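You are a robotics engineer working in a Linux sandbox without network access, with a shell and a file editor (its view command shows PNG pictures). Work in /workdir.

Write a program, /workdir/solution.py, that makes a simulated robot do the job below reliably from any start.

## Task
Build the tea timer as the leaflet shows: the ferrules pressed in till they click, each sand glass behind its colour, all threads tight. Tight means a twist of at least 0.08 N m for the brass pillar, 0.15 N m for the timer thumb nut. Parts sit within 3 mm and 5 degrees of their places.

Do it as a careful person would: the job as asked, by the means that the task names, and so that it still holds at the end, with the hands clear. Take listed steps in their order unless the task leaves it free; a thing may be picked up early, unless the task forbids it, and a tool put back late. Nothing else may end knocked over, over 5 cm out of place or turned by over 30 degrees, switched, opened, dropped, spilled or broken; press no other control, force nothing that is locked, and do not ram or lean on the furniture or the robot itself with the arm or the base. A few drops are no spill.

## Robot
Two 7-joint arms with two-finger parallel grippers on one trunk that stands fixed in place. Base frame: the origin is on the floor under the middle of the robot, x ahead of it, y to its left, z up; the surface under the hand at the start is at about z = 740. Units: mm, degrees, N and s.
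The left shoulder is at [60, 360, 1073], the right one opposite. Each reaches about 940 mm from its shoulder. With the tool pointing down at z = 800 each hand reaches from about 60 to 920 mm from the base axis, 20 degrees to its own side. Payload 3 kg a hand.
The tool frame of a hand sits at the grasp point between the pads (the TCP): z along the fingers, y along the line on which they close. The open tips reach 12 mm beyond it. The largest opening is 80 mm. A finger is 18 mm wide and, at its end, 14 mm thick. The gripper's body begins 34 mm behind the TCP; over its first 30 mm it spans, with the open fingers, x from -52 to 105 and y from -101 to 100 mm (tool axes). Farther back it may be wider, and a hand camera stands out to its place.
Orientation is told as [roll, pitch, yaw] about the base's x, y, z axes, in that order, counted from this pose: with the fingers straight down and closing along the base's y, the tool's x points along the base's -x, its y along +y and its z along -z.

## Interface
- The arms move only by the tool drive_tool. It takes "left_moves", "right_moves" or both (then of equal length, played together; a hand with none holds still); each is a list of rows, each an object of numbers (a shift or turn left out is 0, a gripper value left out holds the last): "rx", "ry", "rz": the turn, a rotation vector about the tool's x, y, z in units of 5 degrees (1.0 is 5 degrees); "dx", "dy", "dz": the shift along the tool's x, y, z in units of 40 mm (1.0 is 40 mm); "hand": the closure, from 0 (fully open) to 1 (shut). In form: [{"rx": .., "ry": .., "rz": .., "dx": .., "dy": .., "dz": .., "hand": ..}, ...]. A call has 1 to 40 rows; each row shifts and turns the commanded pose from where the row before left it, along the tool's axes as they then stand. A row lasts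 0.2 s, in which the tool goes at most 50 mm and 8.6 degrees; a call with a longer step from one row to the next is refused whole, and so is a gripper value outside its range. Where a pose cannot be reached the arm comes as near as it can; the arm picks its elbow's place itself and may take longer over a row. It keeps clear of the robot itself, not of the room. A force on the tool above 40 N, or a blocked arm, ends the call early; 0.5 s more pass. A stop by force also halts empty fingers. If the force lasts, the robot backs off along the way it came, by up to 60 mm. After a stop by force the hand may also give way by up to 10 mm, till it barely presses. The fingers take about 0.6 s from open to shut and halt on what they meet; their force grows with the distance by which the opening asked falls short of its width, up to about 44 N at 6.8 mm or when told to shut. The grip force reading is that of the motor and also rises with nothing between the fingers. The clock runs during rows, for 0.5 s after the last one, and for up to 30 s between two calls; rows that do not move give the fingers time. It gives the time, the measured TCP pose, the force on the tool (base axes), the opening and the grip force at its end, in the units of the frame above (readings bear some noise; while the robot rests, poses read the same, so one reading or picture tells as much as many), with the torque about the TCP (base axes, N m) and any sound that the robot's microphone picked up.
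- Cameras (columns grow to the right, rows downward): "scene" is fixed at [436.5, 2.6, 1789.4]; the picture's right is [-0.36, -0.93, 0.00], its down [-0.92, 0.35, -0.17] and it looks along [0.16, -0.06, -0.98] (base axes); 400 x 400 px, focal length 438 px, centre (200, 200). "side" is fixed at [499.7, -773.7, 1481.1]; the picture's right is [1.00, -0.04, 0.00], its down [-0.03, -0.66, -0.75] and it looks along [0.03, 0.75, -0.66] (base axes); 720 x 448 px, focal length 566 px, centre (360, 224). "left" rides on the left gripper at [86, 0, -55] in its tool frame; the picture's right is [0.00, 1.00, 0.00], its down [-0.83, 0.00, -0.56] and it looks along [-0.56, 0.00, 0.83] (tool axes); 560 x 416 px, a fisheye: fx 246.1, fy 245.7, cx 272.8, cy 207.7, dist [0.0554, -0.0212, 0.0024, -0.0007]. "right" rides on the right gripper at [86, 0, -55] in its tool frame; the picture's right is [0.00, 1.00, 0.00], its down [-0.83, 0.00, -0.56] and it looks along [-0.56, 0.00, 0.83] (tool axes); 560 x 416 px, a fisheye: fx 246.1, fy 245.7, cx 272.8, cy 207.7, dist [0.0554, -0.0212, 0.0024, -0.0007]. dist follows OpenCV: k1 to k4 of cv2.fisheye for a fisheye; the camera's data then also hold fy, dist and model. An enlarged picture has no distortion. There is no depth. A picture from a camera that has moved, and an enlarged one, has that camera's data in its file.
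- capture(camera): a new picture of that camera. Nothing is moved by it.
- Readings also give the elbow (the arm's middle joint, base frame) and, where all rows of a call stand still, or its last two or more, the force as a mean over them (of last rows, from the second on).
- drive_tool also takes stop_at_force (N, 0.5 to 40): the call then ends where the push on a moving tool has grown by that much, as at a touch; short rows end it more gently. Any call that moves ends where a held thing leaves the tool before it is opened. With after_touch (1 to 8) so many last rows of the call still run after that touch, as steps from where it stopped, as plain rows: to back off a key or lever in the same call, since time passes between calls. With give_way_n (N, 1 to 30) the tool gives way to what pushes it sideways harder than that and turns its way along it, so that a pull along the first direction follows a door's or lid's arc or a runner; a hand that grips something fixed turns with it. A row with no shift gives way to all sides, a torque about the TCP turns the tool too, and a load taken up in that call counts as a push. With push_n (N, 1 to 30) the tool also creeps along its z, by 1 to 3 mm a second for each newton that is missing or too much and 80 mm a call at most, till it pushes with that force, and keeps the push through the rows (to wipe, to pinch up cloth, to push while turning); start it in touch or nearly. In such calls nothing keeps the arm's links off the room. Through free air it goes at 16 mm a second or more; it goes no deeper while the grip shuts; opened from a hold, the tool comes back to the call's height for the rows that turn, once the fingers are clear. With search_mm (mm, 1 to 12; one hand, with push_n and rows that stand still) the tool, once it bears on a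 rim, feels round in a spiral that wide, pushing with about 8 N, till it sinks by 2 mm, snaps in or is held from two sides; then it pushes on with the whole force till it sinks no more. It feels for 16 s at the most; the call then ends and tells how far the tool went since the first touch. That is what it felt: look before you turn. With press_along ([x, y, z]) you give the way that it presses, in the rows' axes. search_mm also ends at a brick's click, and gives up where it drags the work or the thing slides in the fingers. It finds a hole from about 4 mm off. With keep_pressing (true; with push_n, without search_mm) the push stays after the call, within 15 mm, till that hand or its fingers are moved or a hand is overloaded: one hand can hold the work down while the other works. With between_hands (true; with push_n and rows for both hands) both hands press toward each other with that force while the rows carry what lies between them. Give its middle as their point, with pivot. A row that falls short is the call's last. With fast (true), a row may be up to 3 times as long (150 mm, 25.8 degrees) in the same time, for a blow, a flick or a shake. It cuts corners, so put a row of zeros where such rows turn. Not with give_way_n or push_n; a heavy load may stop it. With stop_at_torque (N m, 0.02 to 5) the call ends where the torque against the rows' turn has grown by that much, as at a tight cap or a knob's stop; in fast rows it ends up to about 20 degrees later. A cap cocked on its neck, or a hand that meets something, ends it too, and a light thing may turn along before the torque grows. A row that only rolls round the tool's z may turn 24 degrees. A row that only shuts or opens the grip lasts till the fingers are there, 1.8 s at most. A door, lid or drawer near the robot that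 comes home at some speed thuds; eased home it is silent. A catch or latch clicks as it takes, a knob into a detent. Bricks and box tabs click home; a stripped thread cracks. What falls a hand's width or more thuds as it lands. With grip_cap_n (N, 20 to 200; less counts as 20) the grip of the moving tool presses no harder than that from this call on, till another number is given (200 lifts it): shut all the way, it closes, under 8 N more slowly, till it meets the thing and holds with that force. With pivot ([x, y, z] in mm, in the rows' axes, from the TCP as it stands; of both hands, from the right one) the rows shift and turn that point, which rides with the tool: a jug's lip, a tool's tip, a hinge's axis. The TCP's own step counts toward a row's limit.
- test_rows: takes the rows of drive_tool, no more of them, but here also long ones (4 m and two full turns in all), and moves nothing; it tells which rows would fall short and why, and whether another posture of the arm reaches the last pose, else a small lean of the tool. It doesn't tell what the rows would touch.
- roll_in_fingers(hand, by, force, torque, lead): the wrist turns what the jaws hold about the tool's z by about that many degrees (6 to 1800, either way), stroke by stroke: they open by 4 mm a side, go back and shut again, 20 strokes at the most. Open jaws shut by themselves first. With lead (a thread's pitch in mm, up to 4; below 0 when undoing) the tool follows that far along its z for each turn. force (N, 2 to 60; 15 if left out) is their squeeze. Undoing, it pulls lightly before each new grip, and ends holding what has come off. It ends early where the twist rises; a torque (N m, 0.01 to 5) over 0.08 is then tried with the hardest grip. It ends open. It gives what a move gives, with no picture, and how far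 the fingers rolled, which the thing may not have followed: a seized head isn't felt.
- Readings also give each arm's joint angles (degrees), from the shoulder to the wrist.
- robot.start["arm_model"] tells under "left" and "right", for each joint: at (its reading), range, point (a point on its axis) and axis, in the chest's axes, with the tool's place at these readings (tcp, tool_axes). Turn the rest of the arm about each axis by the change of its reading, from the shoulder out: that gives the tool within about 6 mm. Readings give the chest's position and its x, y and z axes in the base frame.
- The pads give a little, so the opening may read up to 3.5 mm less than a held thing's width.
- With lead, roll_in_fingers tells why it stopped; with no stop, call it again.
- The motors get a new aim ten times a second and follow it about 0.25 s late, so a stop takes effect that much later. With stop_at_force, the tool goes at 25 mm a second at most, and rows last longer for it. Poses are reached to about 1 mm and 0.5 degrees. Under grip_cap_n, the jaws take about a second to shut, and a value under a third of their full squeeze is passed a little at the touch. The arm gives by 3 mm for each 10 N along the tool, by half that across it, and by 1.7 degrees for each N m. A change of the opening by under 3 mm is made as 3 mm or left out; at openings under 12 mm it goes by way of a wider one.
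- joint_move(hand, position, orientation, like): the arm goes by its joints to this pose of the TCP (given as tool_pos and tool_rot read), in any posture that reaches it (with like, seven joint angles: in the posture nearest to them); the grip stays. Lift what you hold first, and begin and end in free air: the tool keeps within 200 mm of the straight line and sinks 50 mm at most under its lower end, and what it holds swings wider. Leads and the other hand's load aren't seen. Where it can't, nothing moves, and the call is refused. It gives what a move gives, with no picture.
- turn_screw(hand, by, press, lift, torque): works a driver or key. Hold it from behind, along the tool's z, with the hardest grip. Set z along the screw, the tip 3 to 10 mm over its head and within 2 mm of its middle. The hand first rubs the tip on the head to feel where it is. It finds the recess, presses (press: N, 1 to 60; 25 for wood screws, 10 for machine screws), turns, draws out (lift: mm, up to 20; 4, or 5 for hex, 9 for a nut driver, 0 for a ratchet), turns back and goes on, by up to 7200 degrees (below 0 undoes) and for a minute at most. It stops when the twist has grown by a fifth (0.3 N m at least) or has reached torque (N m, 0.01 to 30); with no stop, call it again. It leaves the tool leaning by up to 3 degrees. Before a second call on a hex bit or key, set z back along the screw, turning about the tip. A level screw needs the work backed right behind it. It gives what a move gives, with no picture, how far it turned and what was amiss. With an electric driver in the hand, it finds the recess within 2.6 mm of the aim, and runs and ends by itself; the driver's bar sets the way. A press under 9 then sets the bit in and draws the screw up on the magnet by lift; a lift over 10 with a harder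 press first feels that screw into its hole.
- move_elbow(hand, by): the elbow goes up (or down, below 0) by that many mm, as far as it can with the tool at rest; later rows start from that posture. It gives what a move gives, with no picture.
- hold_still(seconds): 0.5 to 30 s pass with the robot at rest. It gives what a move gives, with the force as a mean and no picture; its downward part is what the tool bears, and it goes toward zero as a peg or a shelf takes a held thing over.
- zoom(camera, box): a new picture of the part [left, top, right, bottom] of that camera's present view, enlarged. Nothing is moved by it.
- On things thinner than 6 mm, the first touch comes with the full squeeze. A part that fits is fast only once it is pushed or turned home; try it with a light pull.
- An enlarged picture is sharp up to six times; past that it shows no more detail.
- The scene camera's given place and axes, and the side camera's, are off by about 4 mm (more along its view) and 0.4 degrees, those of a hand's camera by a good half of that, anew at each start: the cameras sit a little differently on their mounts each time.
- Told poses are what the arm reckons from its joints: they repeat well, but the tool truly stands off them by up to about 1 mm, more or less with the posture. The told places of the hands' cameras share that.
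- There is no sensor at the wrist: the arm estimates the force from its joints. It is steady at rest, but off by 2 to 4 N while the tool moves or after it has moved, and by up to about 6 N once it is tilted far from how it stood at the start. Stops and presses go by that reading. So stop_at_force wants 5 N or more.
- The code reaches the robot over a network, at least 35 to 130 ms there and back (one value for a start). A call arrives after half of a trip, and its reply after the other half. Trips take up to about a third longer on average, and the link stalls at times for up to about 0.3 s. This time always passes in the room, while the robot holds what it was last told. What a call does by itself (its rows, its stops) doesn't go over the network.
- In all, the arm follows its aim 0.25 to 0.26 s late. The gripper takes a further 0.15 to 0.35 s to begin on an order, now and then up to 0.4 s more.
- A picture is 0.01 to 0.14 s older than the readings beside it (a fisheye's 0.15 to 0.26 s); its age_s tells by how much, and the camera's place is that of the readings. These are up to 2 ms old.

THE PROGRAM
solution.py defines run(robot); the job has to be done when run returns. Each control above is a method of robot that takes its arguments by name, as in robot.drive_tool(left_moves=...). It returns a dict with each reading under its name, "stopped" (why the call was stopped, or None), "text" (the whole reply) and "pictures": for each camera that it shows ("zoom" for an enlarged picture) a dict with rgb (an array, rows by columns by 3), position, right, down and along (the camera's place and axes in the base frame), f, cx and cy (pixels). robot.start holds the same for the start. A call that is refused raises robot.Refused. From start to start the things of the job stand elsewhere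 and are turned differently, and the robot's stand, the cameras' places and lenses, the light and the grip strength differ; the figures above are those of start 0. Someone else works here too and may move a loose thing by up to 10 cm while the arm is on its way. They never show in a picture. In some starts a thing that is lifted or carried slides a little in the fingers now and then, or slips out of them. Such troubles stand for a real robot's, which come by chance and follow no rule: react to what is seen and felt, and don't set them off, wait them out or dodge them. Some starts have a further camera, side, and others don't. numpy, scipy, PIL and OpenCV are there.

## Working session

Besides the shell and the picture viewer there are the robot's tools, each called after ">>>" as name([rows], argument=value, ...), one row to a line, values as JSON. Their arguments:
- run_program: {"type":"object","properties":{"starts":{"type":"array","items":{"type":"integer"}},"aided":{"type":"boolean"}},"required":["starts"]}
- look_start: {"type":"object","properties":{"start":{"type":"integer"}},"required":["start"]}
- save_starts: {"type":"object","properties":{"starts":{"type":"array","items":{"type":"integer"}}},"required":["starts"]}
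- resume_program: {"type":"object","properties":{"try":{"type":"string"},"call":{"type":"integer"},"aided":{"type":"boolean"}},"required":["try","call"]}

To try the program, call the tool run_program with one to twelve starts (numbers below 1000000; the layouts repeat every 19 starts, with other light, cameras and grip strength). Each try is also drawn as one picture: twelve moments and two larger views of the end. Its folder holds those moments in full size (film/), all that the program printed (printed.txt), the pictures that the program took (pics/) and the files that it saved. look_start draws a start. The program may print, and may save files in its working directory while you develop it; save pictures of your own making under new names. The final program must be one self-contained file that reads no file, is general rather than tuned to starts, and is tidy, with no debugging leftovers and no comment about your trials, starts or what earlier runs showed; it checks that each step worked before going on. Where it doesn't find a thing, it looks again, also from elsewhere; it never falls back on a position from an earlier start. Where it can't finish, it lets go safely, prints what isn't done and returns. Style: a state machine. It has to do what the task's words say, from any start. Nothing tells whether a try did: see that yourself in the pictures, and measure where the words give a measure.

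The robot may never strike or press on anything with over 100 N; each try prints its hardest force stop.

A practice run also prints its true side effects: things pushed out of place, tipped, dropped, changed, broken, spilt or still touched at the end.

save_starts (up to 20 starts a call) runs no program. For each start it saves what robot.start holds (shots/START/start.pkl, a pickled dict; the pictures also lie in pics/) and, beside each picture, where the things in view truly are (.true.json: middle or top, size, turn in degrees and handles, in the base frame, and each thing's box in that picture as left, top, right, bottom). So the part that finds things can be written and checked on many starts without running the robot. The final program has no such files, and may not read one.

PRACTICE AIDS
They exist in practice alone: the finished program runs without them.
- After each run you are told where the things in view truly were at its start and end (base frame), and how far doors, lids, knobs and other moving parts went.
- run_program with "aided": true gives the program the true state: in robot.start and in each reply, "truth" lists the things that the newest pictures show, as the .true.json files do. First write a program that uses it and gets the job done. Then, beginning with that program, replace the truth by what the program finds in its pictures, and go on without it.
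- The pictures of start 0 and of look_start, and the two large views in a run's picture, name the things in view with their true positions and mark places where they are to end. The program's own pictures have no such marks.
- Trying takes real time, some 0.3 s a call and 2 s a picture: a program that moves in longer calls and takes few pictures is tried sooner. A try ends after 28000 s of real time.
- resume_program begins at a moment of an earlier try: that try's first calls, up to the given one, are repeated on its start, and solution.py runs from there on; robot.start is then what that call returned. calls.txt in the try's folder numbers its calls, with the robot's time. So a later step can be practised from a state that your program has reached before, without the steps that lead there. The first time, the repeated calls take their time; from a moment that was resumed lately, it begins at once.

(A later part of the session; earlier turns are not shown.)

```bash
cd /workdir; ls; ls src dev runs; wc -l src/*.py; cat src/a_head.py src/b_vision.py
```

```text
dev
pics
runs
shots
solution.py
src
start0
view
dev:
common.py
e1.py
e2.py
e3.py
e4.py
e5.py
e6.py
kin.py
lay.py
lib.py
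log.sh
m.py
mk.sh
mont.py
p1.py
s1.py
t1.py
t2.py
times.sh
v1.py
v2.py
v3.py
v4.py
v5.py
vis.py

runs:
002_start8
003_start8
004_start8
005_start15
006_start15
007_start15
008_start15
009_start15
010_start0
010_start3
010_start7
010_start9
012_start17
012_start5
013_start1
013_start17
013_start5
013_start8

src:
a_head.py
b_vision.py
c_kit.py
d_arm.py
e_plan.py
f_job.py
mk.sh
z_debug.py
   57 src/a_head.py
  225 src/b_vision.py
  179 src/c_kit.py
  127 src/d_arm.py
  204 src/e_plan.py
  360 src/f_job.py
   80 src/z_debug.py
 1232 total
"""Builds the tea timer: pillars, ferrules, sand glasses, bar and thumb nuts.

All lengths are in mm, angles in degrees, and places in the robot's base frame.
"""
import enum
import itertools
import math
from dataclasses import dataclass

import cv2
import numpy as np
from scipy.ndimage import gaussian_filter1d
from scipy.optimize import least_squares
from scipy.spatial.transform import Rotation

UP = np.array([0.0, 0.0, 1.0])
TOOL_DOWN = np.diag([-1.0, 1.0, -1.0])
TABLE = 740.0
WORK_AREA = np.array([[260.0, -560.0], [940.0, 560.0]])


def unit(v):
    return v / np.linalg.norm(v, axis=-1, keepdims=True)


def at_height(p, z):
    return np.array([p[0], p[1], z], float)


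def apart(a, b):
    """Level distance between two points."""
    return math.hypot(a[0] - b[0], a[1] - b[1])


def wrap(angle, period=360.0):
    return (angle + period / 2) % period - period / 2


def turn(vector):
    """Rotation matrix of a rotation vector in degrees."""
    return Rotation.from_rotvec(vector, degrees=True).as_matrix()


def turn_vector(matrix):
    return Rotation.from_matrix(matrix).as_rotvec(degrees=True)


def about_z(angle):
    return turn(np.multiply.outer(angle, UP))


def heading(v):
    return math.degrees(math.atan2(v[1], v[0]))


def grid(*axes):
    return np.stack(np.meshgrid(*axes, indexing="ij"), -1).reshape(-1, len(axes))


# ---------------------------------------------------------------- pictures

def ramp(x, low, high):
    return np.clip((x - low) / (high - low), 0.0, 1.0)


# How much a pixel looks like a material, from its log lightness, yellowness
# and redness against the table's.
MATERIALS = {
    "brass": lambda l, y, r: ramp(y, 0.15, 0.5) * ramp(r, -0.3, -0.1),
    "yellow": lambda l, y, r: ramp(y, 0.1, 0.5) * ramp(r, -0.3, -0.1),
    "green": lambda l, y, r: ramp(-r, 0.12, 0.35),
    "red": lambda l, y, r: ramp(r - 0.5 * np.maximum(y, 0), 0.15, 0.45),
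    "walnut": lambda l, y, r: ramp(r, 0.05, 0.2) * ramp(-y, -0.5, -0.3) * ramp(-l, 0.1, 0.4),
    "beech": lambda l, y, r: ramp(y, 0.04, 0.15) * ramp(r, 0.02, 0.1) * ramp(l, -0.8, -0.55),
    "paper": lambda l, y, r: ramp(-y, 0.0, 0.1),
    "slate": lambda l, y, r: ramp(-y, 0.02, 0.12) * ramp(-l, 0.05, 0.3),
}


class Camera:
    """A pinhole or fisheye camera, from a picture's data."""

    def __init__(self, picture):
        self.f = np.array([picture["f"], picture.get("fy", picture["f"])], float)
        self.centre = np.array([picture["cx"], picture["cy"]], float)
        self.dist = picture["dist"] if picture.get("model") == "fisheye" else None
        self.size = np.array(picture["rgb"].shape[1::-1])
        self.eye = np.array(picture["position"], float)
        self.axes = np.array([picture[k] for k in ("right", "down", "along")], float)

    def project(self, points):
        local = (points - self.eye) @ self.axes.T
        across, depth = local[..., :2], local[..., 2:]
        if self.dist is None:
            return self.centre + self.f * across / np.maximum(depth, 1e-3)
        radius = np.linalg.norm(across, axis=-1, keepdims=True) + 1e-9
        angle = np.arctan2(radius, depth)
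        bent = angle * np.polyval([*self.dist[::-1], 1.0], angle ** 2)
        return self.centre + self.f * across * bent / radius


class View(Camera):
    """A picture in which points of the room can be looked up.

    `white` is the table's tone in this camera; `hand` is the TCP, the tool's axes
    and the opening, for a camera that rides on a hand.
    """

    def __init__(self, picture, white=None, hand=None):
        super().__init__(picture)
        self.hand, self.maps, self.told = hand, {}, (self.eye, self.axes)
        rgb = cv2.GaussianBlur(picture["rgb"].astype(np.float32), (0, 0), 0.7)
        red, green, blue = np.moveaxis(np.log(rgb + 10), -1, 0)
        self.tones = np.stack([green, green - blue, red - green], -1)
        self.white = self.table_tone() if white is None else white

    def remount(self, mount):
        """Corrects the camera's told place by a shift and a turn in the tool's axes."""
        tool = self.hand[1]
        self.eye = self.told[0] + tool @ mount[:3]
        self.axes = self.told[1] @ turn(tool @ mount[3:]).T
        return self

    def pixels(self, points):
        """Row and column of each point, and whether the picture can show it."""
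        u = self.project(points)
        shown = ((u >= 0) & (u < self.size)).all(-1)
        if self.dist is not None:
            shown &= np.linalg.norm((u - self.centre) / self.f, axis=-1) < 1.1
        if self.hand is not None:
            tcp, tool, gap = self.hand
            eye, local = (self.eye - tcp) @ tool, (points - tcp) @ tool
            share = (eye[0] - 9) / np.maximum(eye[0] - local[..., 0], 1e-3)
            y = np.abs(eye[1] + share * (local[..., 1] - eye[1]))
            z = eye[2] + share * (local[..., 2] - eye[2])
            finger = (z < 14) & (y > 0.42 * gap - 1) & (y < gap / 2 + 32)
            shown &= (share > 1) | ~(finger | (z < -28))
        u = np.clip(u, 0, self.size - 1).astype(int)
        return u[..., 1], u[..., 0], shown

    def table_tone(self):
        spots = grid(np.arange(350, 820, 10.0), np.arange(-450, 450, 10.0), [TABLE])
        row, column, shown = self.pixels(spots)
        return np.median(self.tones[row[shown], column[shown]], axis=0)

    def sample(self, material, points):
        if material not in self.maps:
            gain = 1.6 if self.white[0] > math.log(255) else 1.0  # overexposure washes colours out
            tones = (self.tones - self.white) * [1.0, gain, gain]
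            self.maps[material] = MATERIALS[material](*np.moveaxis(tones, -1, 0))
        row, column, shown = self.pixels(points)
        return self.maps[material][row, column], shown


# ---------------------------------------------------------------- shapes

@dataclass
class Solid:
    """An upright cylinder (size = radius) or box (size = half sides) in a thing's frame."""
    material: str
    size: object
    low: float
    high: float
    at: tuple = (0.0, 0.0)
    edges: str = "low high sides"

    def outline(self, eye):
        """Points of the silhouette from each eye, their outward directions, and which count."""
        eye = eye - [*self.at, 0.0]
        if np.isscalar(self.size):
            normal = about_z(np.arange(0, 360, 15.0))[:, :, 0]
            ring = self.size * normal
        else:
            steps = np.linspace(-0.85, 0.85, 6)
            ring = np.array([p for s in (1, -1) for t in steps for p in ((s, t, 0), (t, s, 0))])
            normal = np.trunc(ring)
            ring = ring * [*self.size, 0.0]
        faces_eye = eye @ normal.T > (ring * normal).sum(1)
        points, outward, counts = [], [], []
        for name, z, sign in (("low", self.low, -1), ("high", self.high, 1)):
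            if name in self.edges:
                points.append(np.broadcast_to(ring + z * UP, faces_eye.shape + (3,)))
                sight = unit(points[-1] - eye[:, None])
                across = unit(np.cross(sight, np.cross(UP, normal)))
                side = np.sign((across * (normal + sign * UP)).sum(-1, keepdims=True))
                outward.append(across * side)
                counts.append(faces_eye != (sign * (eye[:, 2:] - z) > 0))
        if np.isscalar(self.size) and self.high > self.low and "sides" in self.edges:
            distance = np.hypot(eye[:, 0], eye[:, 1])
            spread = np.arccos(np.minimum(self.size / distance, 1.0))
            heights = np.linspace(self.low, self.high, 2 + min(int(self.high - self.low) // 4, 8))
            for sign in (1, -1):
                angle = np.arctan2(eye[:, 1], eye[:, 0]) + sign * spread
                radial = np.stack([np.cos(angle), np.sin(angle), 0 * angle], -1)[:, None]
                points.append(self.size * radial + heights[:, None] * UP)
                outward.append(np.broadcast_to(radial, points[-1].shape))
                counts.append(np.broadcast_to((distance > self.size)[:, None], points[-1].shape[:2]))
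        return (np.concatenate(points, 1) + [*self.at, 0.0], np.concatenate(outward, 1),
                np.concatenate(counts, 1))


def contrast(views, solids, places, axes, margins):
    """For each pose, how well the solids' outlines part their material from the rest (0 to 1)."""
    axes = np.broadcast_to(axes, (len(places), 3, 3))
    total, seen, due = np.zeros((3, len(places)))
    for view in views:
        eye = np.einsum("nij,ni->nj", axes, view.eye - places)
        weight = view.f[0] / np.linalg.norm(eye, axis=1)
        most = 0
        for solid in solids:
            points, outward, counts = solid.outline(eye)
            points = points @ axes.transpose(0, 2, 1) + places[:, None]
            outward = outward @ axes.transpose(0, 2, 1)
            for margin in margins:
                inner, shown = view.sample(solid.material, points - margin * outward)
                outer, also = view.sample(solid.material, points + margin * outward)
                used = counts & shown & also
                total += weight * ((inner - outer) * used).sum(1)
                seen += weight * used.sum(1)
                most = most + counts.sum(1)
        due = np.maximum(due, weight * most)
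    return total / np.maximum(seen, 0.6 * min(len(views), 2.2) * due)


def edge_offsets(view, solid, place, axes, reach):
    """Outline points of a posed solid, their outward directions, how far out the
    picture's edge lies within `reach`, and how clear that edge is."""
    points, outward, counts = solid.outline(((view.eye - place) @ axes)[None])
    points, outward = points[counts] @ axes.T + place, outward[counts] @ axes.T
    pixel = np.linalg.norm(place + axes[:, 2] * solid.high - view.eye) / view.f[0]
    steps = np.linspace(-1, 1, 41) * max(reach, 3 * pixel)
    values, shown = view.sample(solid.material, points[:, None] + steps[:, None] * outward[:, None])
    drop = -np.gradient(gaussian_filter1d(values, 2.0, axis=1), axis=1)
    peak = np.argmax(drop * (1 - 0.3 * np.linspace(-1, 1, 41) ** 2), axis=1)
    near = np.maximum(drop, 0) * (np.abs(np.arange(41) - peak[:, None]) <= 6)
    clear = near.sum(1) * shown.all(1) * (np.abs(peak - 20) < 18)
    return points, outward, near @ steps / (near.sum(1) + 1e-9), clear / max(0.3, pixel)


def fit(views, solids, place, axes, doubt, reach=4.0, frame=np.eye(3), about=0.0):
    """Fits a pose to the edges in the views; returns place, axes and contrast.

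    `doubt` holds the likely errors of the given pose, along and about the axes of
    `frame`; turns are about the point of its axis at height `about`.
    """
    scale = np.kron(np.eye(2), frame) * np.r_[doubt[:3], np.radians(doubt[3:])]
    state = np.zeros(6)
    for reach in np.geomspace(reach, 0.8, 6):
        middle = place + about * axes[:, 2]
        found = [edge_offsets(v, s, place, axes, reach) for v in views for s in solids]
        points, outward, offset, clear = (np.concatenate(part) for part in zip(*found))
        slope = np.c_[outward, np.cross(points - middle, outward)] @ scale
        step = np.zeros(6)
        for _ in range(4):
            weight = clear ** 2 / (1 + ((offset - slope @ step) / (0.35 * reach)) ** 2) ** 2
            step = np.linalg.solve((slope.T * weight) @ slope + np.eye(6),
                                   (slope.T * weight) @ offset - state)
        state += step
        move = scale @ step
        axes = turn(np.degrees(move[3:])) @ axes
        place = middle + move[:3] - about * axes[:, 2]
    margin = max(0.8, 1.5 * min(np.linalg.norm(place - v.eye) / v.f[0] for v in views))
    return place, axes, contrast(views, solids, place[None], axes, (margin,))[0]


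def search(views, solids, spots, poses, most, spacing, margin=3.5):
    """The best places among `spots`, each tried in all of `poses`; best first."""
    key = solids[0]
    inside = poses @ [*key.at, (key.low + key.high) / 2]
    places = (spots[:, None] - inside * [1, 1, 0]).reshape(-1, 3)
    axes = np.tile(poses, (len(spots), 1, 1))
    values, shown = zip(*(v.sample(key.material, spots + inside[0] * UP) for v in views))
    likely = (np.array(values) * shown).sum(0) > 0.4 * np.maximum(np.sum(shown, 0), 1)
    places, axes = places[np.repeat(likely, len(poses))], axes[np.repeat(likely, len(poses))]
    scores = np.concatenate([[]] + [contrast(views, solids, places[i:i + 2000], axes[i:i + 2000], (margin,))
                                    for i in range(0, len(places), 2000)])
    found = []
    while len(found) < most and len(scores) and scores.max() > 0.1:
        best = np.argmax(scores)
        found.append((places[best], axes[best], scores[best]))
        scores = scores * (np.linalg.norm(places - places[best], axis=1) > spacing)
    return found
```

```bash
cd /workdir; cat src/c_kit.py src/d_arm.py
```

```text
# ---------------------------------------------------------------- the kit

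def surface(size, low, high, at=(0.0, 0.0)):
    """Points on an upright cylinder (size = radius) or on the top of a box (half sides)."""
    if np.isscalar(size):
        ring = size * about_z(np.arange(0, 360, 30.0))[:, :, 0]
        levels = np.linspace(low, high, 2 + int(high - low) // 12)
        points = (ring + np.multiply.outer(levels, UP)[:, None]).reshape(-1, 3)
    else:
        points = grid(*[np.linspace(-s, s, 2 + int(s / 5.5)) for s in size], [high])
    return points + [*at, 0.0]


@dataclass
class Kind:
    solids: list            # how it looks
    points: np.ndarray      # the room that it takes
    count: int = 1
    rest: float = TABLE     # the height of its origin as it is laid out
    period: float = 0.0     # the turn after which it looks the same; 0 if it is round
    grip: float = 0.0       # the height above its foot at which it is held
    width: float = 0.0      # its width there
    squeeze: float = 200.0  # the most that the fingers may press it with
    held: list = None       # how it looks in the hand, if that differs
    sunk: list = None       # how it looks in its slot, if that differs


def sand_glass(colour):
    cap = Solid(colour, 9.8, 69.8, 88.7)
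    return Kind([cap], surface(10, 0, 90), rest=746, grip=82, width=19.6, squeeze=20,
                held=[cap, Solid(colour, 9.8, 1.3, 20.2, edges="low sides")])


SLOT_LINE = 6.0
DOTS = [Solid(colour, 9, 22, 22, (u, -25))
        for colour, u in (("green", -37), ("yellow", 0), ("red", 37))]
DOT_PLACES = np.array([[*dot.at, dot.high] for dot in DOTS])
STUDS = np.array([[-78, SLOT_LINE, 0.0], [78, SLOT_LINE, 0.0]])

# In the order in which they are looked for: the plainest first.
KINDS = {
    "base": Kind(DOTS + [Solid("slate", (98, 40), 1, 22)],
                 np.vstack([surface((98, 40), 0, 22)] + [surface(3, 22, 32, s[:2]) for s in STUDS]),
                 period=360),
    "bar": Kind([Solid("walnut", (94.6, 18), 1, 14)], surface((95, 18), 0, 15),
                period=180, grip=13, width=35.8),
    "pillar": Kind([Solid("brass", 6.55, 20, 60, edges="sides"),
                    Solid("brass", 9, 0.5, 12, edges="low"),
                    Solid("brass", 9, 76, 82, edges="high"),
                    Solid("brass", 8.5, 75, 81, edges="sides"),
                    Solid("brass", 2.85, 92, 107, edges="high sides")],
                   np.vstack([surface(9, 0, 82), surface(3, 82, 108)]),
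                   count=2, rest=750, grip=81, width=17.5),
    "ferrule": Kind([Solid("brass", 13, 0, 18, edges="low high"),
                     Solid("brass", 12.6, 1, 17, edges="sides")],
                    surface(13.5, 0, 18), count=3, grip=22, width=26,
                    sunk=[Solid("brass", 13, 0, 18, edges="high"),
                          Solid("brass", 12.6, 8, 17, edges="sides")]),
    "green glass": sand_glass("green"),
    "red glass": sand_glass("red"),
    "yellow glass": sand_glass("yellow"),
    "nut": Kind([Solid("brass", 10.6, 5, 16.5)], surface(11, 0, 17), count=2, grip=17, width=21.2),
    "board": Kind([Solid("beech", (70, 35), 0, 10)], surface((70, 35), 0, 14), period=180),
    "holder": Kind([Solid("beech", (85, 30), 0, 24)], surface((85, 30), 0, 24), period=180),
    "leaflet": Kind([Solid("paper", (164, 210), 0, 0.5)],
                    grid(np.arange(-164, 165, 14.0), np.arange(-230, 231, 14.0), [8.0]), rest=873),
}
LEAFLET_LEAN = 54.0


@dataclass(eq=False)
class Thing:
    name: str
    place: np.ndarray
    axes: np.ndarray

    @property
    def kind(self):
        return KINDS[self.name]

    @property
    def yaw(self):
        return heading(self.axes[:, 0])

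    def to_room(self, points):
        return points @ self.axes.T + self.place

    def points(self):
        return self.to_room(self.kind.points)


@dataclass(eq=False)
class Step:
    """One part to be fitted. The heights are those of the part's foot."""
    name: str
    along: float         # its slot's place along the base
    entry: float         # where it meets the rim or the stud's tip
    landed: float        # where it rests once it has been put in
    home: float          # where it ends
    torque: float = 0.0  # the twist that it is screwed to
    done: bool = False

    def on(self, base, height=None):
        slot = base.to_room(np.array([self.along, SLOT_LINE, 0.0]))
        return Thing(self.name, at_height(slot, self.home if height is None else height), base.axes)


def leaflet_steps():
    ends = STUDS[:, 0]
    return ([Step("pillar", u, 772, 766, 762, torque=0.16) for u in ends]
            + [Step("ferrule", dot.at[0], 762, 756.5, 755) for dot in DOTS]
            + [Step(dot.material + " glass", dot.at[0], 773, 759, 759) for dot in DOTS]
            + [Step("bar", 0, 870, 844, 844)]
            + [Step("nut", u, 870, 865, 859, torque=0.25) for u in ends])


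def candidates(views, name):
    """Likely poses of things of one kind that stand on the table, best first."""
    kind = KINDS[name]
    if name == "leaflet":
        spots = grid(np.arange(760, 1150, 10.0), np.arange(-400, 400, 20.0), [kind.rest])
        poses = about_z(np.arange(-32, 33, 4.0)) @ turn([0, -LEAFLET_LEAN, 0])
        return search(views, kind.solids, spots, poses, 1, 0, margin=10)
    pitch = 7.0 if kind.period == 180 else 3.5
    spots = grid(*[np.arange(low, high, pitch) for low, high in WORK_AREA.T], [kind.rest])
    poses = about_z(np.arange(0, kind.period or 1, 6.0))
    if kind.period:
        found = search(views, kind.solids, spots, poses, 3, 70, margin=5.0)
    else:
        found = search(views, kind.solids, spots, poses, kind.count + 6, 18)
    doubt = [5, 5, 0, 0, 0, 4 if kind.period else 0]
    return [fit(views, kind.solids, place, axes, doubt, 6)[:2] + (score,) for place, axes, score in found]


def find_things(views, wanted, fitted):
    """Up to wanted[name] things of each kind; `fitted(base)` gives those already on the base."""
    things, taken = [], []
    for name, kind in KINDS.items():
        stand = not kind.grip and name != "base"
        least = 0.25 if stand else 0.35 if kind.period else 0.55 if name == "ferrule" else 0.45
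        for place, axes, score in candidates(views, name) if wanted[name] else []:
            rivals = [t for t in taken if t.kind.period or not stand]
            free = all(np.linalg.norm((t.points() - place)[:, :2], axis=1).min() > 14 for t in rivals)
            if free and score > least and sum(t.name == name for t in things) < wanted[name]:
                things.append(Thing(name, place, axes))
                taken += things[-1:] + (fitted(things[-1]) if name == "base" else [])
    return things


def calibrate(views, base):
    """Finds a hand camera's mounting error from views of the base's dots.

    Returns the mount, the base and the remaining error in mm.
    """
    marks = []
    for view in views:
        place, axes, _ = fit([view], DOTS, base.place, base.axes, [6, 6, 0, 0, 0, 4], 9)
        for dot, local in zip(DOTS, DOT_PLACES):
            spot, _, score = fit([view], [dot], place, axes, [3, 3, 0, 0, 0, 0], 2)
            if score > 0.4:
                marks.append((view, local, view.project(spot + axes @ local)))

    def moved(x):
        return Thing("base", base.place + [x[6], x[7], 0], about_z(x[8]) @ base.axes)

    def errors(x):
        result, shifted = [], moved(x)
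        for view, local, pixel in marks:
            spot = shifted.to_room(local)
            miss = view.remount(x[:6]).project(spot) - pixel
            result += list(miss * np.linalg.norm(spot - view.eye) / view.f)
        return np.r_[result, x[:3] * 0.12, x[3:6] * 1.2]

    if len(marks) < 2 * len(views):
        return None, base, math.inf
    x = least_squares(errors, np.zeros(9), loss="soft_l1", f_scale=0.3).x
    return x[:6], moved(x), math.sqrt(np.mean(errors(x)[:-6] ** 2))


# ---------------------------------------------------------------- the arms

class Trouble(Exception):
    """A step did not go as planned."""


def tool_axes(angles):
    return Rotation.from_euler("xyz", angles, degrees=True).as_matrix() @ TOOL_DOWN


def tool_angles(axes, yaw):
    """Roll, pitch and yaw of the tool, with the yaw counted on from the given one."""
    angles = Rotation.from_matrix(axes @ TOOL_DOWN).as_euler("xyz", degrees=True)
    angles[2] = yaw + wrap(angles[2] - yaw)
    return angles


class Arm:
    """One arm with its gripper and camera; keeps track of the commanded pose."""

    def __init__(self, robot, side):
        self.robot, self.side = robot, side
        self.sign = 1 if side == "left" else -1
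        start = robot.start
        self.shoulder = (np.array(start["chest position"])
                         + np.array(start["arm_model"][side]["point"][1]) @ np.array(start["chest axes"]))
        self.mount, self.calibrated, self.white, self.clicks = np.zeros(6), False, None, 0
        self.read(start)
        self.adopt()
        self.lens = Camera(start["pictures"][side])
        self.lens.eye = (self.lens.eye - self.place) @ self.axes
        self.lens.axes = self.lens.axes @ self.axes

    def read(self, reply):
        self.place = np.array(reply[self.side + "_tool_pos"], float)
        self.axes = tool_axes(reply[self.side + "_tool_rot"])
        self.gap = reply[self.side + "_finger_gap"]
        self.wrist = reply[self.side + "_joint angles"][6]
        self.clicks += sum(line.startswith("heard") and ("snap" in line or "click" in line)
                           for line in reply["text"].splitlines())
        return reply

    def adopt(self):
        """Takes the measured pose as the commanded one."""
        self.aim = self.place.copy()
        self.angles = tool_angles(self.axes, heading(self.place - self.shoulder) + self.sign * self.wrist)

    def drive(self, rows, **options):
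        """Plays rows; returns why they were stopped, or None."""
        for first in range(0, len(rows), 40):
            reply = self.robot.drive_tool(**{self.side + "_moves": rows[first:first + 40]}, **options)
            if self.read(reply)["stopped"]:
                self.adopt()
                return reply["stopped"]
        return None

    def move(self, place, angles=None, step=35.0, opening=None, **options):
        """Goes in a straight line; returns why it was stopped, or None."""
        place = np.array(place, float)
        angles = self.angles if angles is None else np.array(angles, float)
        count = max(1, math.ceil(np.linalg.norm(place - self.aim) / step),
                    math.ceil(np.abs(angles - self.angles).sum() / 8))
        path = zip(np.linspace(self.aim, place, count + 1), tool_axes(np.linspace(self.angles, angles, count + 1)))
        rows = []
        for (p0, r0), (p1, r1) in itertools.pairwise(path):
            values = np.r_[(p1 - p0) @ r0 / 40, turn_vector(r0.T @ r1) / 5]
            rows.append(dict(zip(("dx", "dy", "dz", "rx", "ry", "rz"), values.tolist())))
        if opening is not None:
            rows[0]["hand"] = 1 - opening / 80
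        self.aim, self.angles = place, angles
        return self.drive(rows, **options)

    def go(self, place, angles=None, **options):
        """A move through free air, which has to arrive."""
        stopped = self.move(place, angles, **options)
        if stopped or np.linalg.norm(self.place - place) > 5:
            self.adopt()
            raise Trouble(f"the {self.side} arm did not arrive: {stopped or 'out of reach'}")

    def travel(self, place, angles, opening=None):
        """Goes up to the height of `place` first, if that is higher, then across."""
        if self.aim[2] < place[2] - 3:
            self.go(at_height(self.aim, place[2]))
        self.go(place, angles, opening=opening)

    def lower(self, place, angles=None):
        """A move near other things, which ends at a touch."""
        if self.move(place, angles, step=5, stop_at_force=9):
            self.go(place, angles, step=3, stop_at_force=7)

    def feel_down(self, height, force=6.0, step=1.5):
        """Sinks slowly to a height; returns whether something stopped it."""
        return bool(self.move(at_height(self.aim, height), step=step, stop_at_force=force))

    def fingers(self, opening, squeeze=200.0):
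        self.drive([{"hand": 1 - opening / 80}, {}], grip_cap_n=squeeze)

    def roll(self, angle, torque):
        """Screws by strokes; returns how far the fingers rolled, and whether the twist was reached."""
        reply = self.read(self.robot.roll_in_fingers(hand=self.side, by=angle, force=20, torque=torque,
                                                     lead=math.copysign(1, angle)))
        self.adopt()
        return reply["fingers rolled"], "torque asked" in (reply["stopped"] or "")

    def look(self, points=None, margin=0.0):
        """The hand camera's whole picture, or an enlarged one of these points."""
        self.drive([{}])
        if points is None:
            picture = self.robot.capture(camera=self.side)["pictures"][self.side]
        else:
            local = (points - self.place) @ self.axes
            pixels = self.lens.project(local)
            extra = (margin * self.lens.f[0] / np.linalg.norm(local - self.lens.eye, axis=1))[:, None]
            low, high = (pixels - extra).min(0), (pixels + extra).max(0)
            half = np.clip((high - low).max() / 2, 46, self.lens.size.min() / 2 - 1)
            middle = np.clip((low + high) / 2, half + 0.5, self.lens.size - half - 0.5)
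            box = np.r_[middle - half, middle + half].tolist()
            picture = self.robot.zoom(camera=self.side, box=box)["pictures"]["zoom"]
        view = View(picture, self.white, (self.place, self.axes, self.gap)).remount(self.mount)
        self.white = view.white
        return view

    def park(self):
        self.travel(at_height(self.aim, max(self.aim[2], CLEAR_HEIGHT)), self.angles)
        self.go([420, 520 * self.sign, 1030], [0, 0, 0])
```

```bash
cd /workdir; cat src/e_plan.py
```

```text
# ---------------------------------------------------------------- planning

CLEAR_HEIGHT = 915.0  # the fingers, and what they hold, travel above this
EASY_REACH, FULL_REACH, LEAST_REACH = 750.0, 785.0, 295.0
FINGER_PLAY = 14.0    # how much wider than a part the fingers open round it
LOOK_RISE = 75.0      # how far above its grip a standing part is looked at
HOVER = 15.0          # how far above its slot a held part waits while the base is looked at
SOCKET_GRIP = 60.5    # the opening at which the fingertips fit into the outer sockets
TIGHT_SPOT = 30.0     # a cost above this calls for another way


def hand_boxes(opening):
    """The hand as boxes (low and high corner) in the tool's axes."""
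    boxes = [[(-52, -16, -82), (-30, 16, -45)], [(72, -14, -86), (112, 14, -48)],
             [(28, -5, -100), (80, 5, -68)], [(-48, -48, -260), (48, 48, -110)]]
    for x, low, high in ((20, -50, -34), (24, -70, -50), (29, -115, -70)):
        boxes.append([(-x, -102, low), (x, 102, high)])
    y = opening / 2
    for width, low, high in ((14, -22, 12), (25, -34, -22)):
        boxes += [[(-9, y, low), (9, y + width, high)], [(-9, -y - width, low), (9, -y, high)]]
    return np.array(boxes, float)


def cloud(things):
    return np.vstack([np.zeros((0, 3))] + [thing.points() for thing in things])


def crowding(places, axes, opening, obstacles):
    """For each pose of the hand, a cost of being near things; infinite for touching them."""
    low, high = hand_boxes(opening).transpose(1, 0, 2)
    near = obstacles[np.linalg.norm((obstacles - places.mean(0))[:, :2], axis=1)
                     < 150 + np.ptp(places, axis=0).max()]
    near = near[near[:, 2] > places[:, 2].min() - 45]
    local = ((near - places[:, None]) @ axes)[:, None]
    outside = np.maximum(np.abs(local - (low + high)[:, None] / 2) - (high - low)[:, None] / 2, 0)
    gaps = np.linalg.norm(outside, axis=-1).min(-1, initial=99.0)
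    lowest = places[:, 2:] + np.minimum(axes[:, None, 2] * low, axes[:, None, 2] * high).sum(-1)
    touches = (gaps.min(1) < 2.0) | (lowest.min(1) < TABLE + 0.5)
    return np.where(touches, np.inf, 12 * np.exp(-gaps / 4).sum(1))


def straining(arm, places, axes, yaws):
    """For each pose, a cost of being near the arm's limits; infinite for being beyond them."""
    out = (places - arm.shoulder)[:, :2]
    distance = np.linalg.norm(out, axis=1) - 165 * (axes[:, :2, 2] * unit(out)).sum(1)
    wrist = arm.sign * (yaws - np.degrees(np.arctan2(out[:, 1], out[:, 0])))
    allowed = (distance < FULL_REACH) & (distance > LEAST_REACH) & (wrist > -192) & (wrist < 102)
    return np.where(allowed, np.maximum(distance - EASY_REACH, 0) / 8 + np.abs(wrist + 20) / 300, np.inf)


def hiding(places, axes, targets, obstacles):
    """For each pose of the hand, how many of the targets its camera cannot see."""
    eyes, count = places + axes @ [86.0, 0.0, -55.0], 0
    for target in targets:
        near = obstacles - target
        near = near[(near[:, 2] > 3) & (np.linalg.norm(near, axis=1) < 220)]
        along = unit(eyes - target) @ near.T
        count = count + ((along > 0) & ((near ** 2).sum(1) - along ** 2 < 10.0 ** 2)).any(1)
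    return count


@dataclass
class Hold:
    """How a part sits in a hand: its foot and its axes, in the tool's axes."""
    foot: np.ndarray
    axes: np.ndarray

    @classmethod
    def planned(cls, kind, tilt=0.0, shift=0.0):
        level = tool_axes([0, -tilt, 0])
        return cls(-np.array([shift, 0, kind.grip]) @ level, level.T)

    def poses(self, target, yaws):
        """The tool's places and axes that stand the part upright on `target`, at these yaws."""
        axes = about_z(yaws) @ self.axes.T
        return target - axes @ self.foot, axes

    def pose(self, target, yaw):
        place, axes = self.poses(target, yaw)
        return place, tool_angles(axes, yaw)


def best_yaw(arm, hold, thing, others, sights, rise, screens=()):
    """The cost and the yaw of the best way to hold `thing` where it stands.

    From `rise` higher up, the camera should see `sights` past the others and `screens`.
    """
    period = thing.kind.period
    yaws = thing.yaw + (np.arange(-3, 4) * period if period else np.arange(-460, 461, 5.0))
    cost = straining(arm, *hold.poses(thing.place, yaws), yaws)
    yaws, cost = yaws[np.isfinite(cost)], cost[np.isfinite(cost)]
    if not len(yaws):
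        return math.inf, 0.0
    places, axes = hold.poses(thing.place, yaws)
    obstacles = cloud(others)
    cost += crowding(places, axes, thing.kind.width + FINGER_PLAY, obstacles)
    cost += 1.5 * hiding(places + rise * UP, axes, sights, np.vstack([obstacles, cloud(screens)]))
    return cost.min(), yaws[cost.argmin()]


def slot_yaw(arm, hold, step, base, others):
    """The cost and the yaw of the best way to hold a part in its slot, with the dots in view."""
    part = step.on(base, step.landed)
    hovering = step.on(base, step.entry + HOVER)
    return best_yaw(arm, hold, part, others, base.to_room(DOT_PLACES),
                    hovering.place[2] - step.landed, [hovering])


@dataclass
class Plan:
    cost: float
    arm: Arm
    thing: Thing
    hold: Hold
    yaw: float


def plan_transfer(arms, step, base, loose, fitted):
    """The best part, arm and grasp for a step, or None. The tool tilts only if it has to."""
    best = Plan(math.inf, None, None, None, 0.0)
    for tilt in (0, 12, -12, 22, -22, 32, -32):
        for thing, arm in itertools.product([t for t in loose if t.name == step.name], arms):
            others = [t for t in loose if t is not thing] + [base] + fitted
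            for shift in (0, 25, -25, 50, -50) if thing.kind.period else (0,):
                hold = Hold.planned(thing.kind, tilt, shift)
                cost, yaw = best_yaw(arm, hold, thing, others, thing.points().mean(0)[None], LOOK_RISE)
                cost += abs(tilt) / 4 + abs(shift) / 8
                if cost < best.cost:
                    cost += slot_yaw(arm, hold, step, base, others)[0]
                    best = min(best, Plan(cost, arm, thing, hold, yaw), key=lambda plan: plan.cost)
        if best.cost < TIGHT_SPOT:
            break
    return best if best.arm else None


def plan_visit(arms, step, base, others):
    """The best arm and yaw for working on a part in its slot from straight above, or None."""
    hold, part = Hold.planned(KINDS[step.name]), step.on(base, step.landed)
    sights = np.vstack([base.to_room(DOT_PLACES), part.place + part.kind.points[:, 2].max() * UP])
    plans = [Plan(cost + 1.5 * rank, arm, part, hold, yaw) for rank, arm in enumerate(arms)
             for cost, yaw in [best_yaw(arm, hold, part, others, sights, LOOK_RISE, [part])]
             if cost < math.inf]
    return min(plans, key=lambda plan: plan.cost, default=None)


def can_build(arms, steps, base, loose):
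    """Whether every step has room and reach, with the base standing there."""
    loose, fitted = list(loose), []
    for step in steps:
        if not plan_visit(arms, step, base, loose + [base] + fitted):
            return False
        if any(thing.name == step.name for thing in loose):
            plan = plan_transfer(arms, step, base, loose, fitted)
            if plan is None or plan.cost > TIGHT_SPOT + 8:
                return False
            loose.remove(plan.thing)
        fitted.append(step.on(base))
    return True


def plan_base_move(arms, steps, base, loose):
    """The nearest place for the base at which the timer can be built.

    Returns the arm, its yaw, the base at its new place and how high to lift it; or None.
    """
    obstacles = cloud(loose)
    moves = grid(np.arange(-240, 100, 12.0), np.arange(-204, 205, 12.0), np.arange(-90, 91, 10.0))
    costs = np.hypot(moves[:, 0], moves[:, 1]) + 2 * np.abs(moves[:, 2])
    studs = (STUDS @ about_z(base.yaw + moves[:, 2]).transpose(0, 2, 1))[..., :2] + (base.place[:2] + moves[:, :2])[:, None]
    reach = np.min([np.linalg.norm(studs - arm.shoulder[:2], axis=-1) for arm in arms], axis=0)
    moves = moves[reach.max(1) < EASY_REACH + 15][np.argsort(costs[reach.max(1) < EASY_REACH + 15])]

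    def moved(move):
        return Thing("base", base.place + [move[0], move[1], 0], about_z(move[2]) @ base.axes)

    def top_under(thing, margin):
        local = np.abs((obstacles - thing.place) @ thing.axes)
        return obstacles[(local[:, :2] < np.add((98, 40), margin)).all(1), 2].max(initial=TABLE)

    options = []
    for move in (m for m in moves if top_under(moved(m), 14) == TABLE):
        way = [moved(move * share) for share in np.linspace(0, 1, 9)]
        lift = max(top_under(thing, 5) for thing in way[1:]) - TABLE + 6
        places = np.array([thing.to_room(np.array([0, SLOT_LINE, 27.0])) for thing in way])
        for arm, side in itertools.product(arms, (-270, -90, 90, 270)) if lift < 32 else ():
            yaws = base.yaw + side + np.linspace(0, move[2], 9)
            axes = about_z(yaws) @ TOOL_DOWN
            cost = straining(arm, places, axes, yaws).max()
            if cost < math.inf:
                cost += crowding(places, axes, SOCKET_GRIP, obstacles).max()
                cost += math.hypot(*move[:2]) + 2 * abs(move[2]) + 40 * (lift > 6)
            if cost < math.inf:
                options.append((cost, arm, yaws[0], way[-1], lift))
        if len(options) > 400:
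            break
    tried = []
    for _, arm, yaw, goal, lift in sorted(options, key=lambda option: option[0]):
        if len(tried) < 12 and all(np.abs(goal.to_room(STUDS) - studs).max() > 20 for studs in tried):
            if can_build(arms, steps, goal, loose):
                return arm, yaw, goal, lift
            tried.append(goal.to_room(STUDS))
    return None
```

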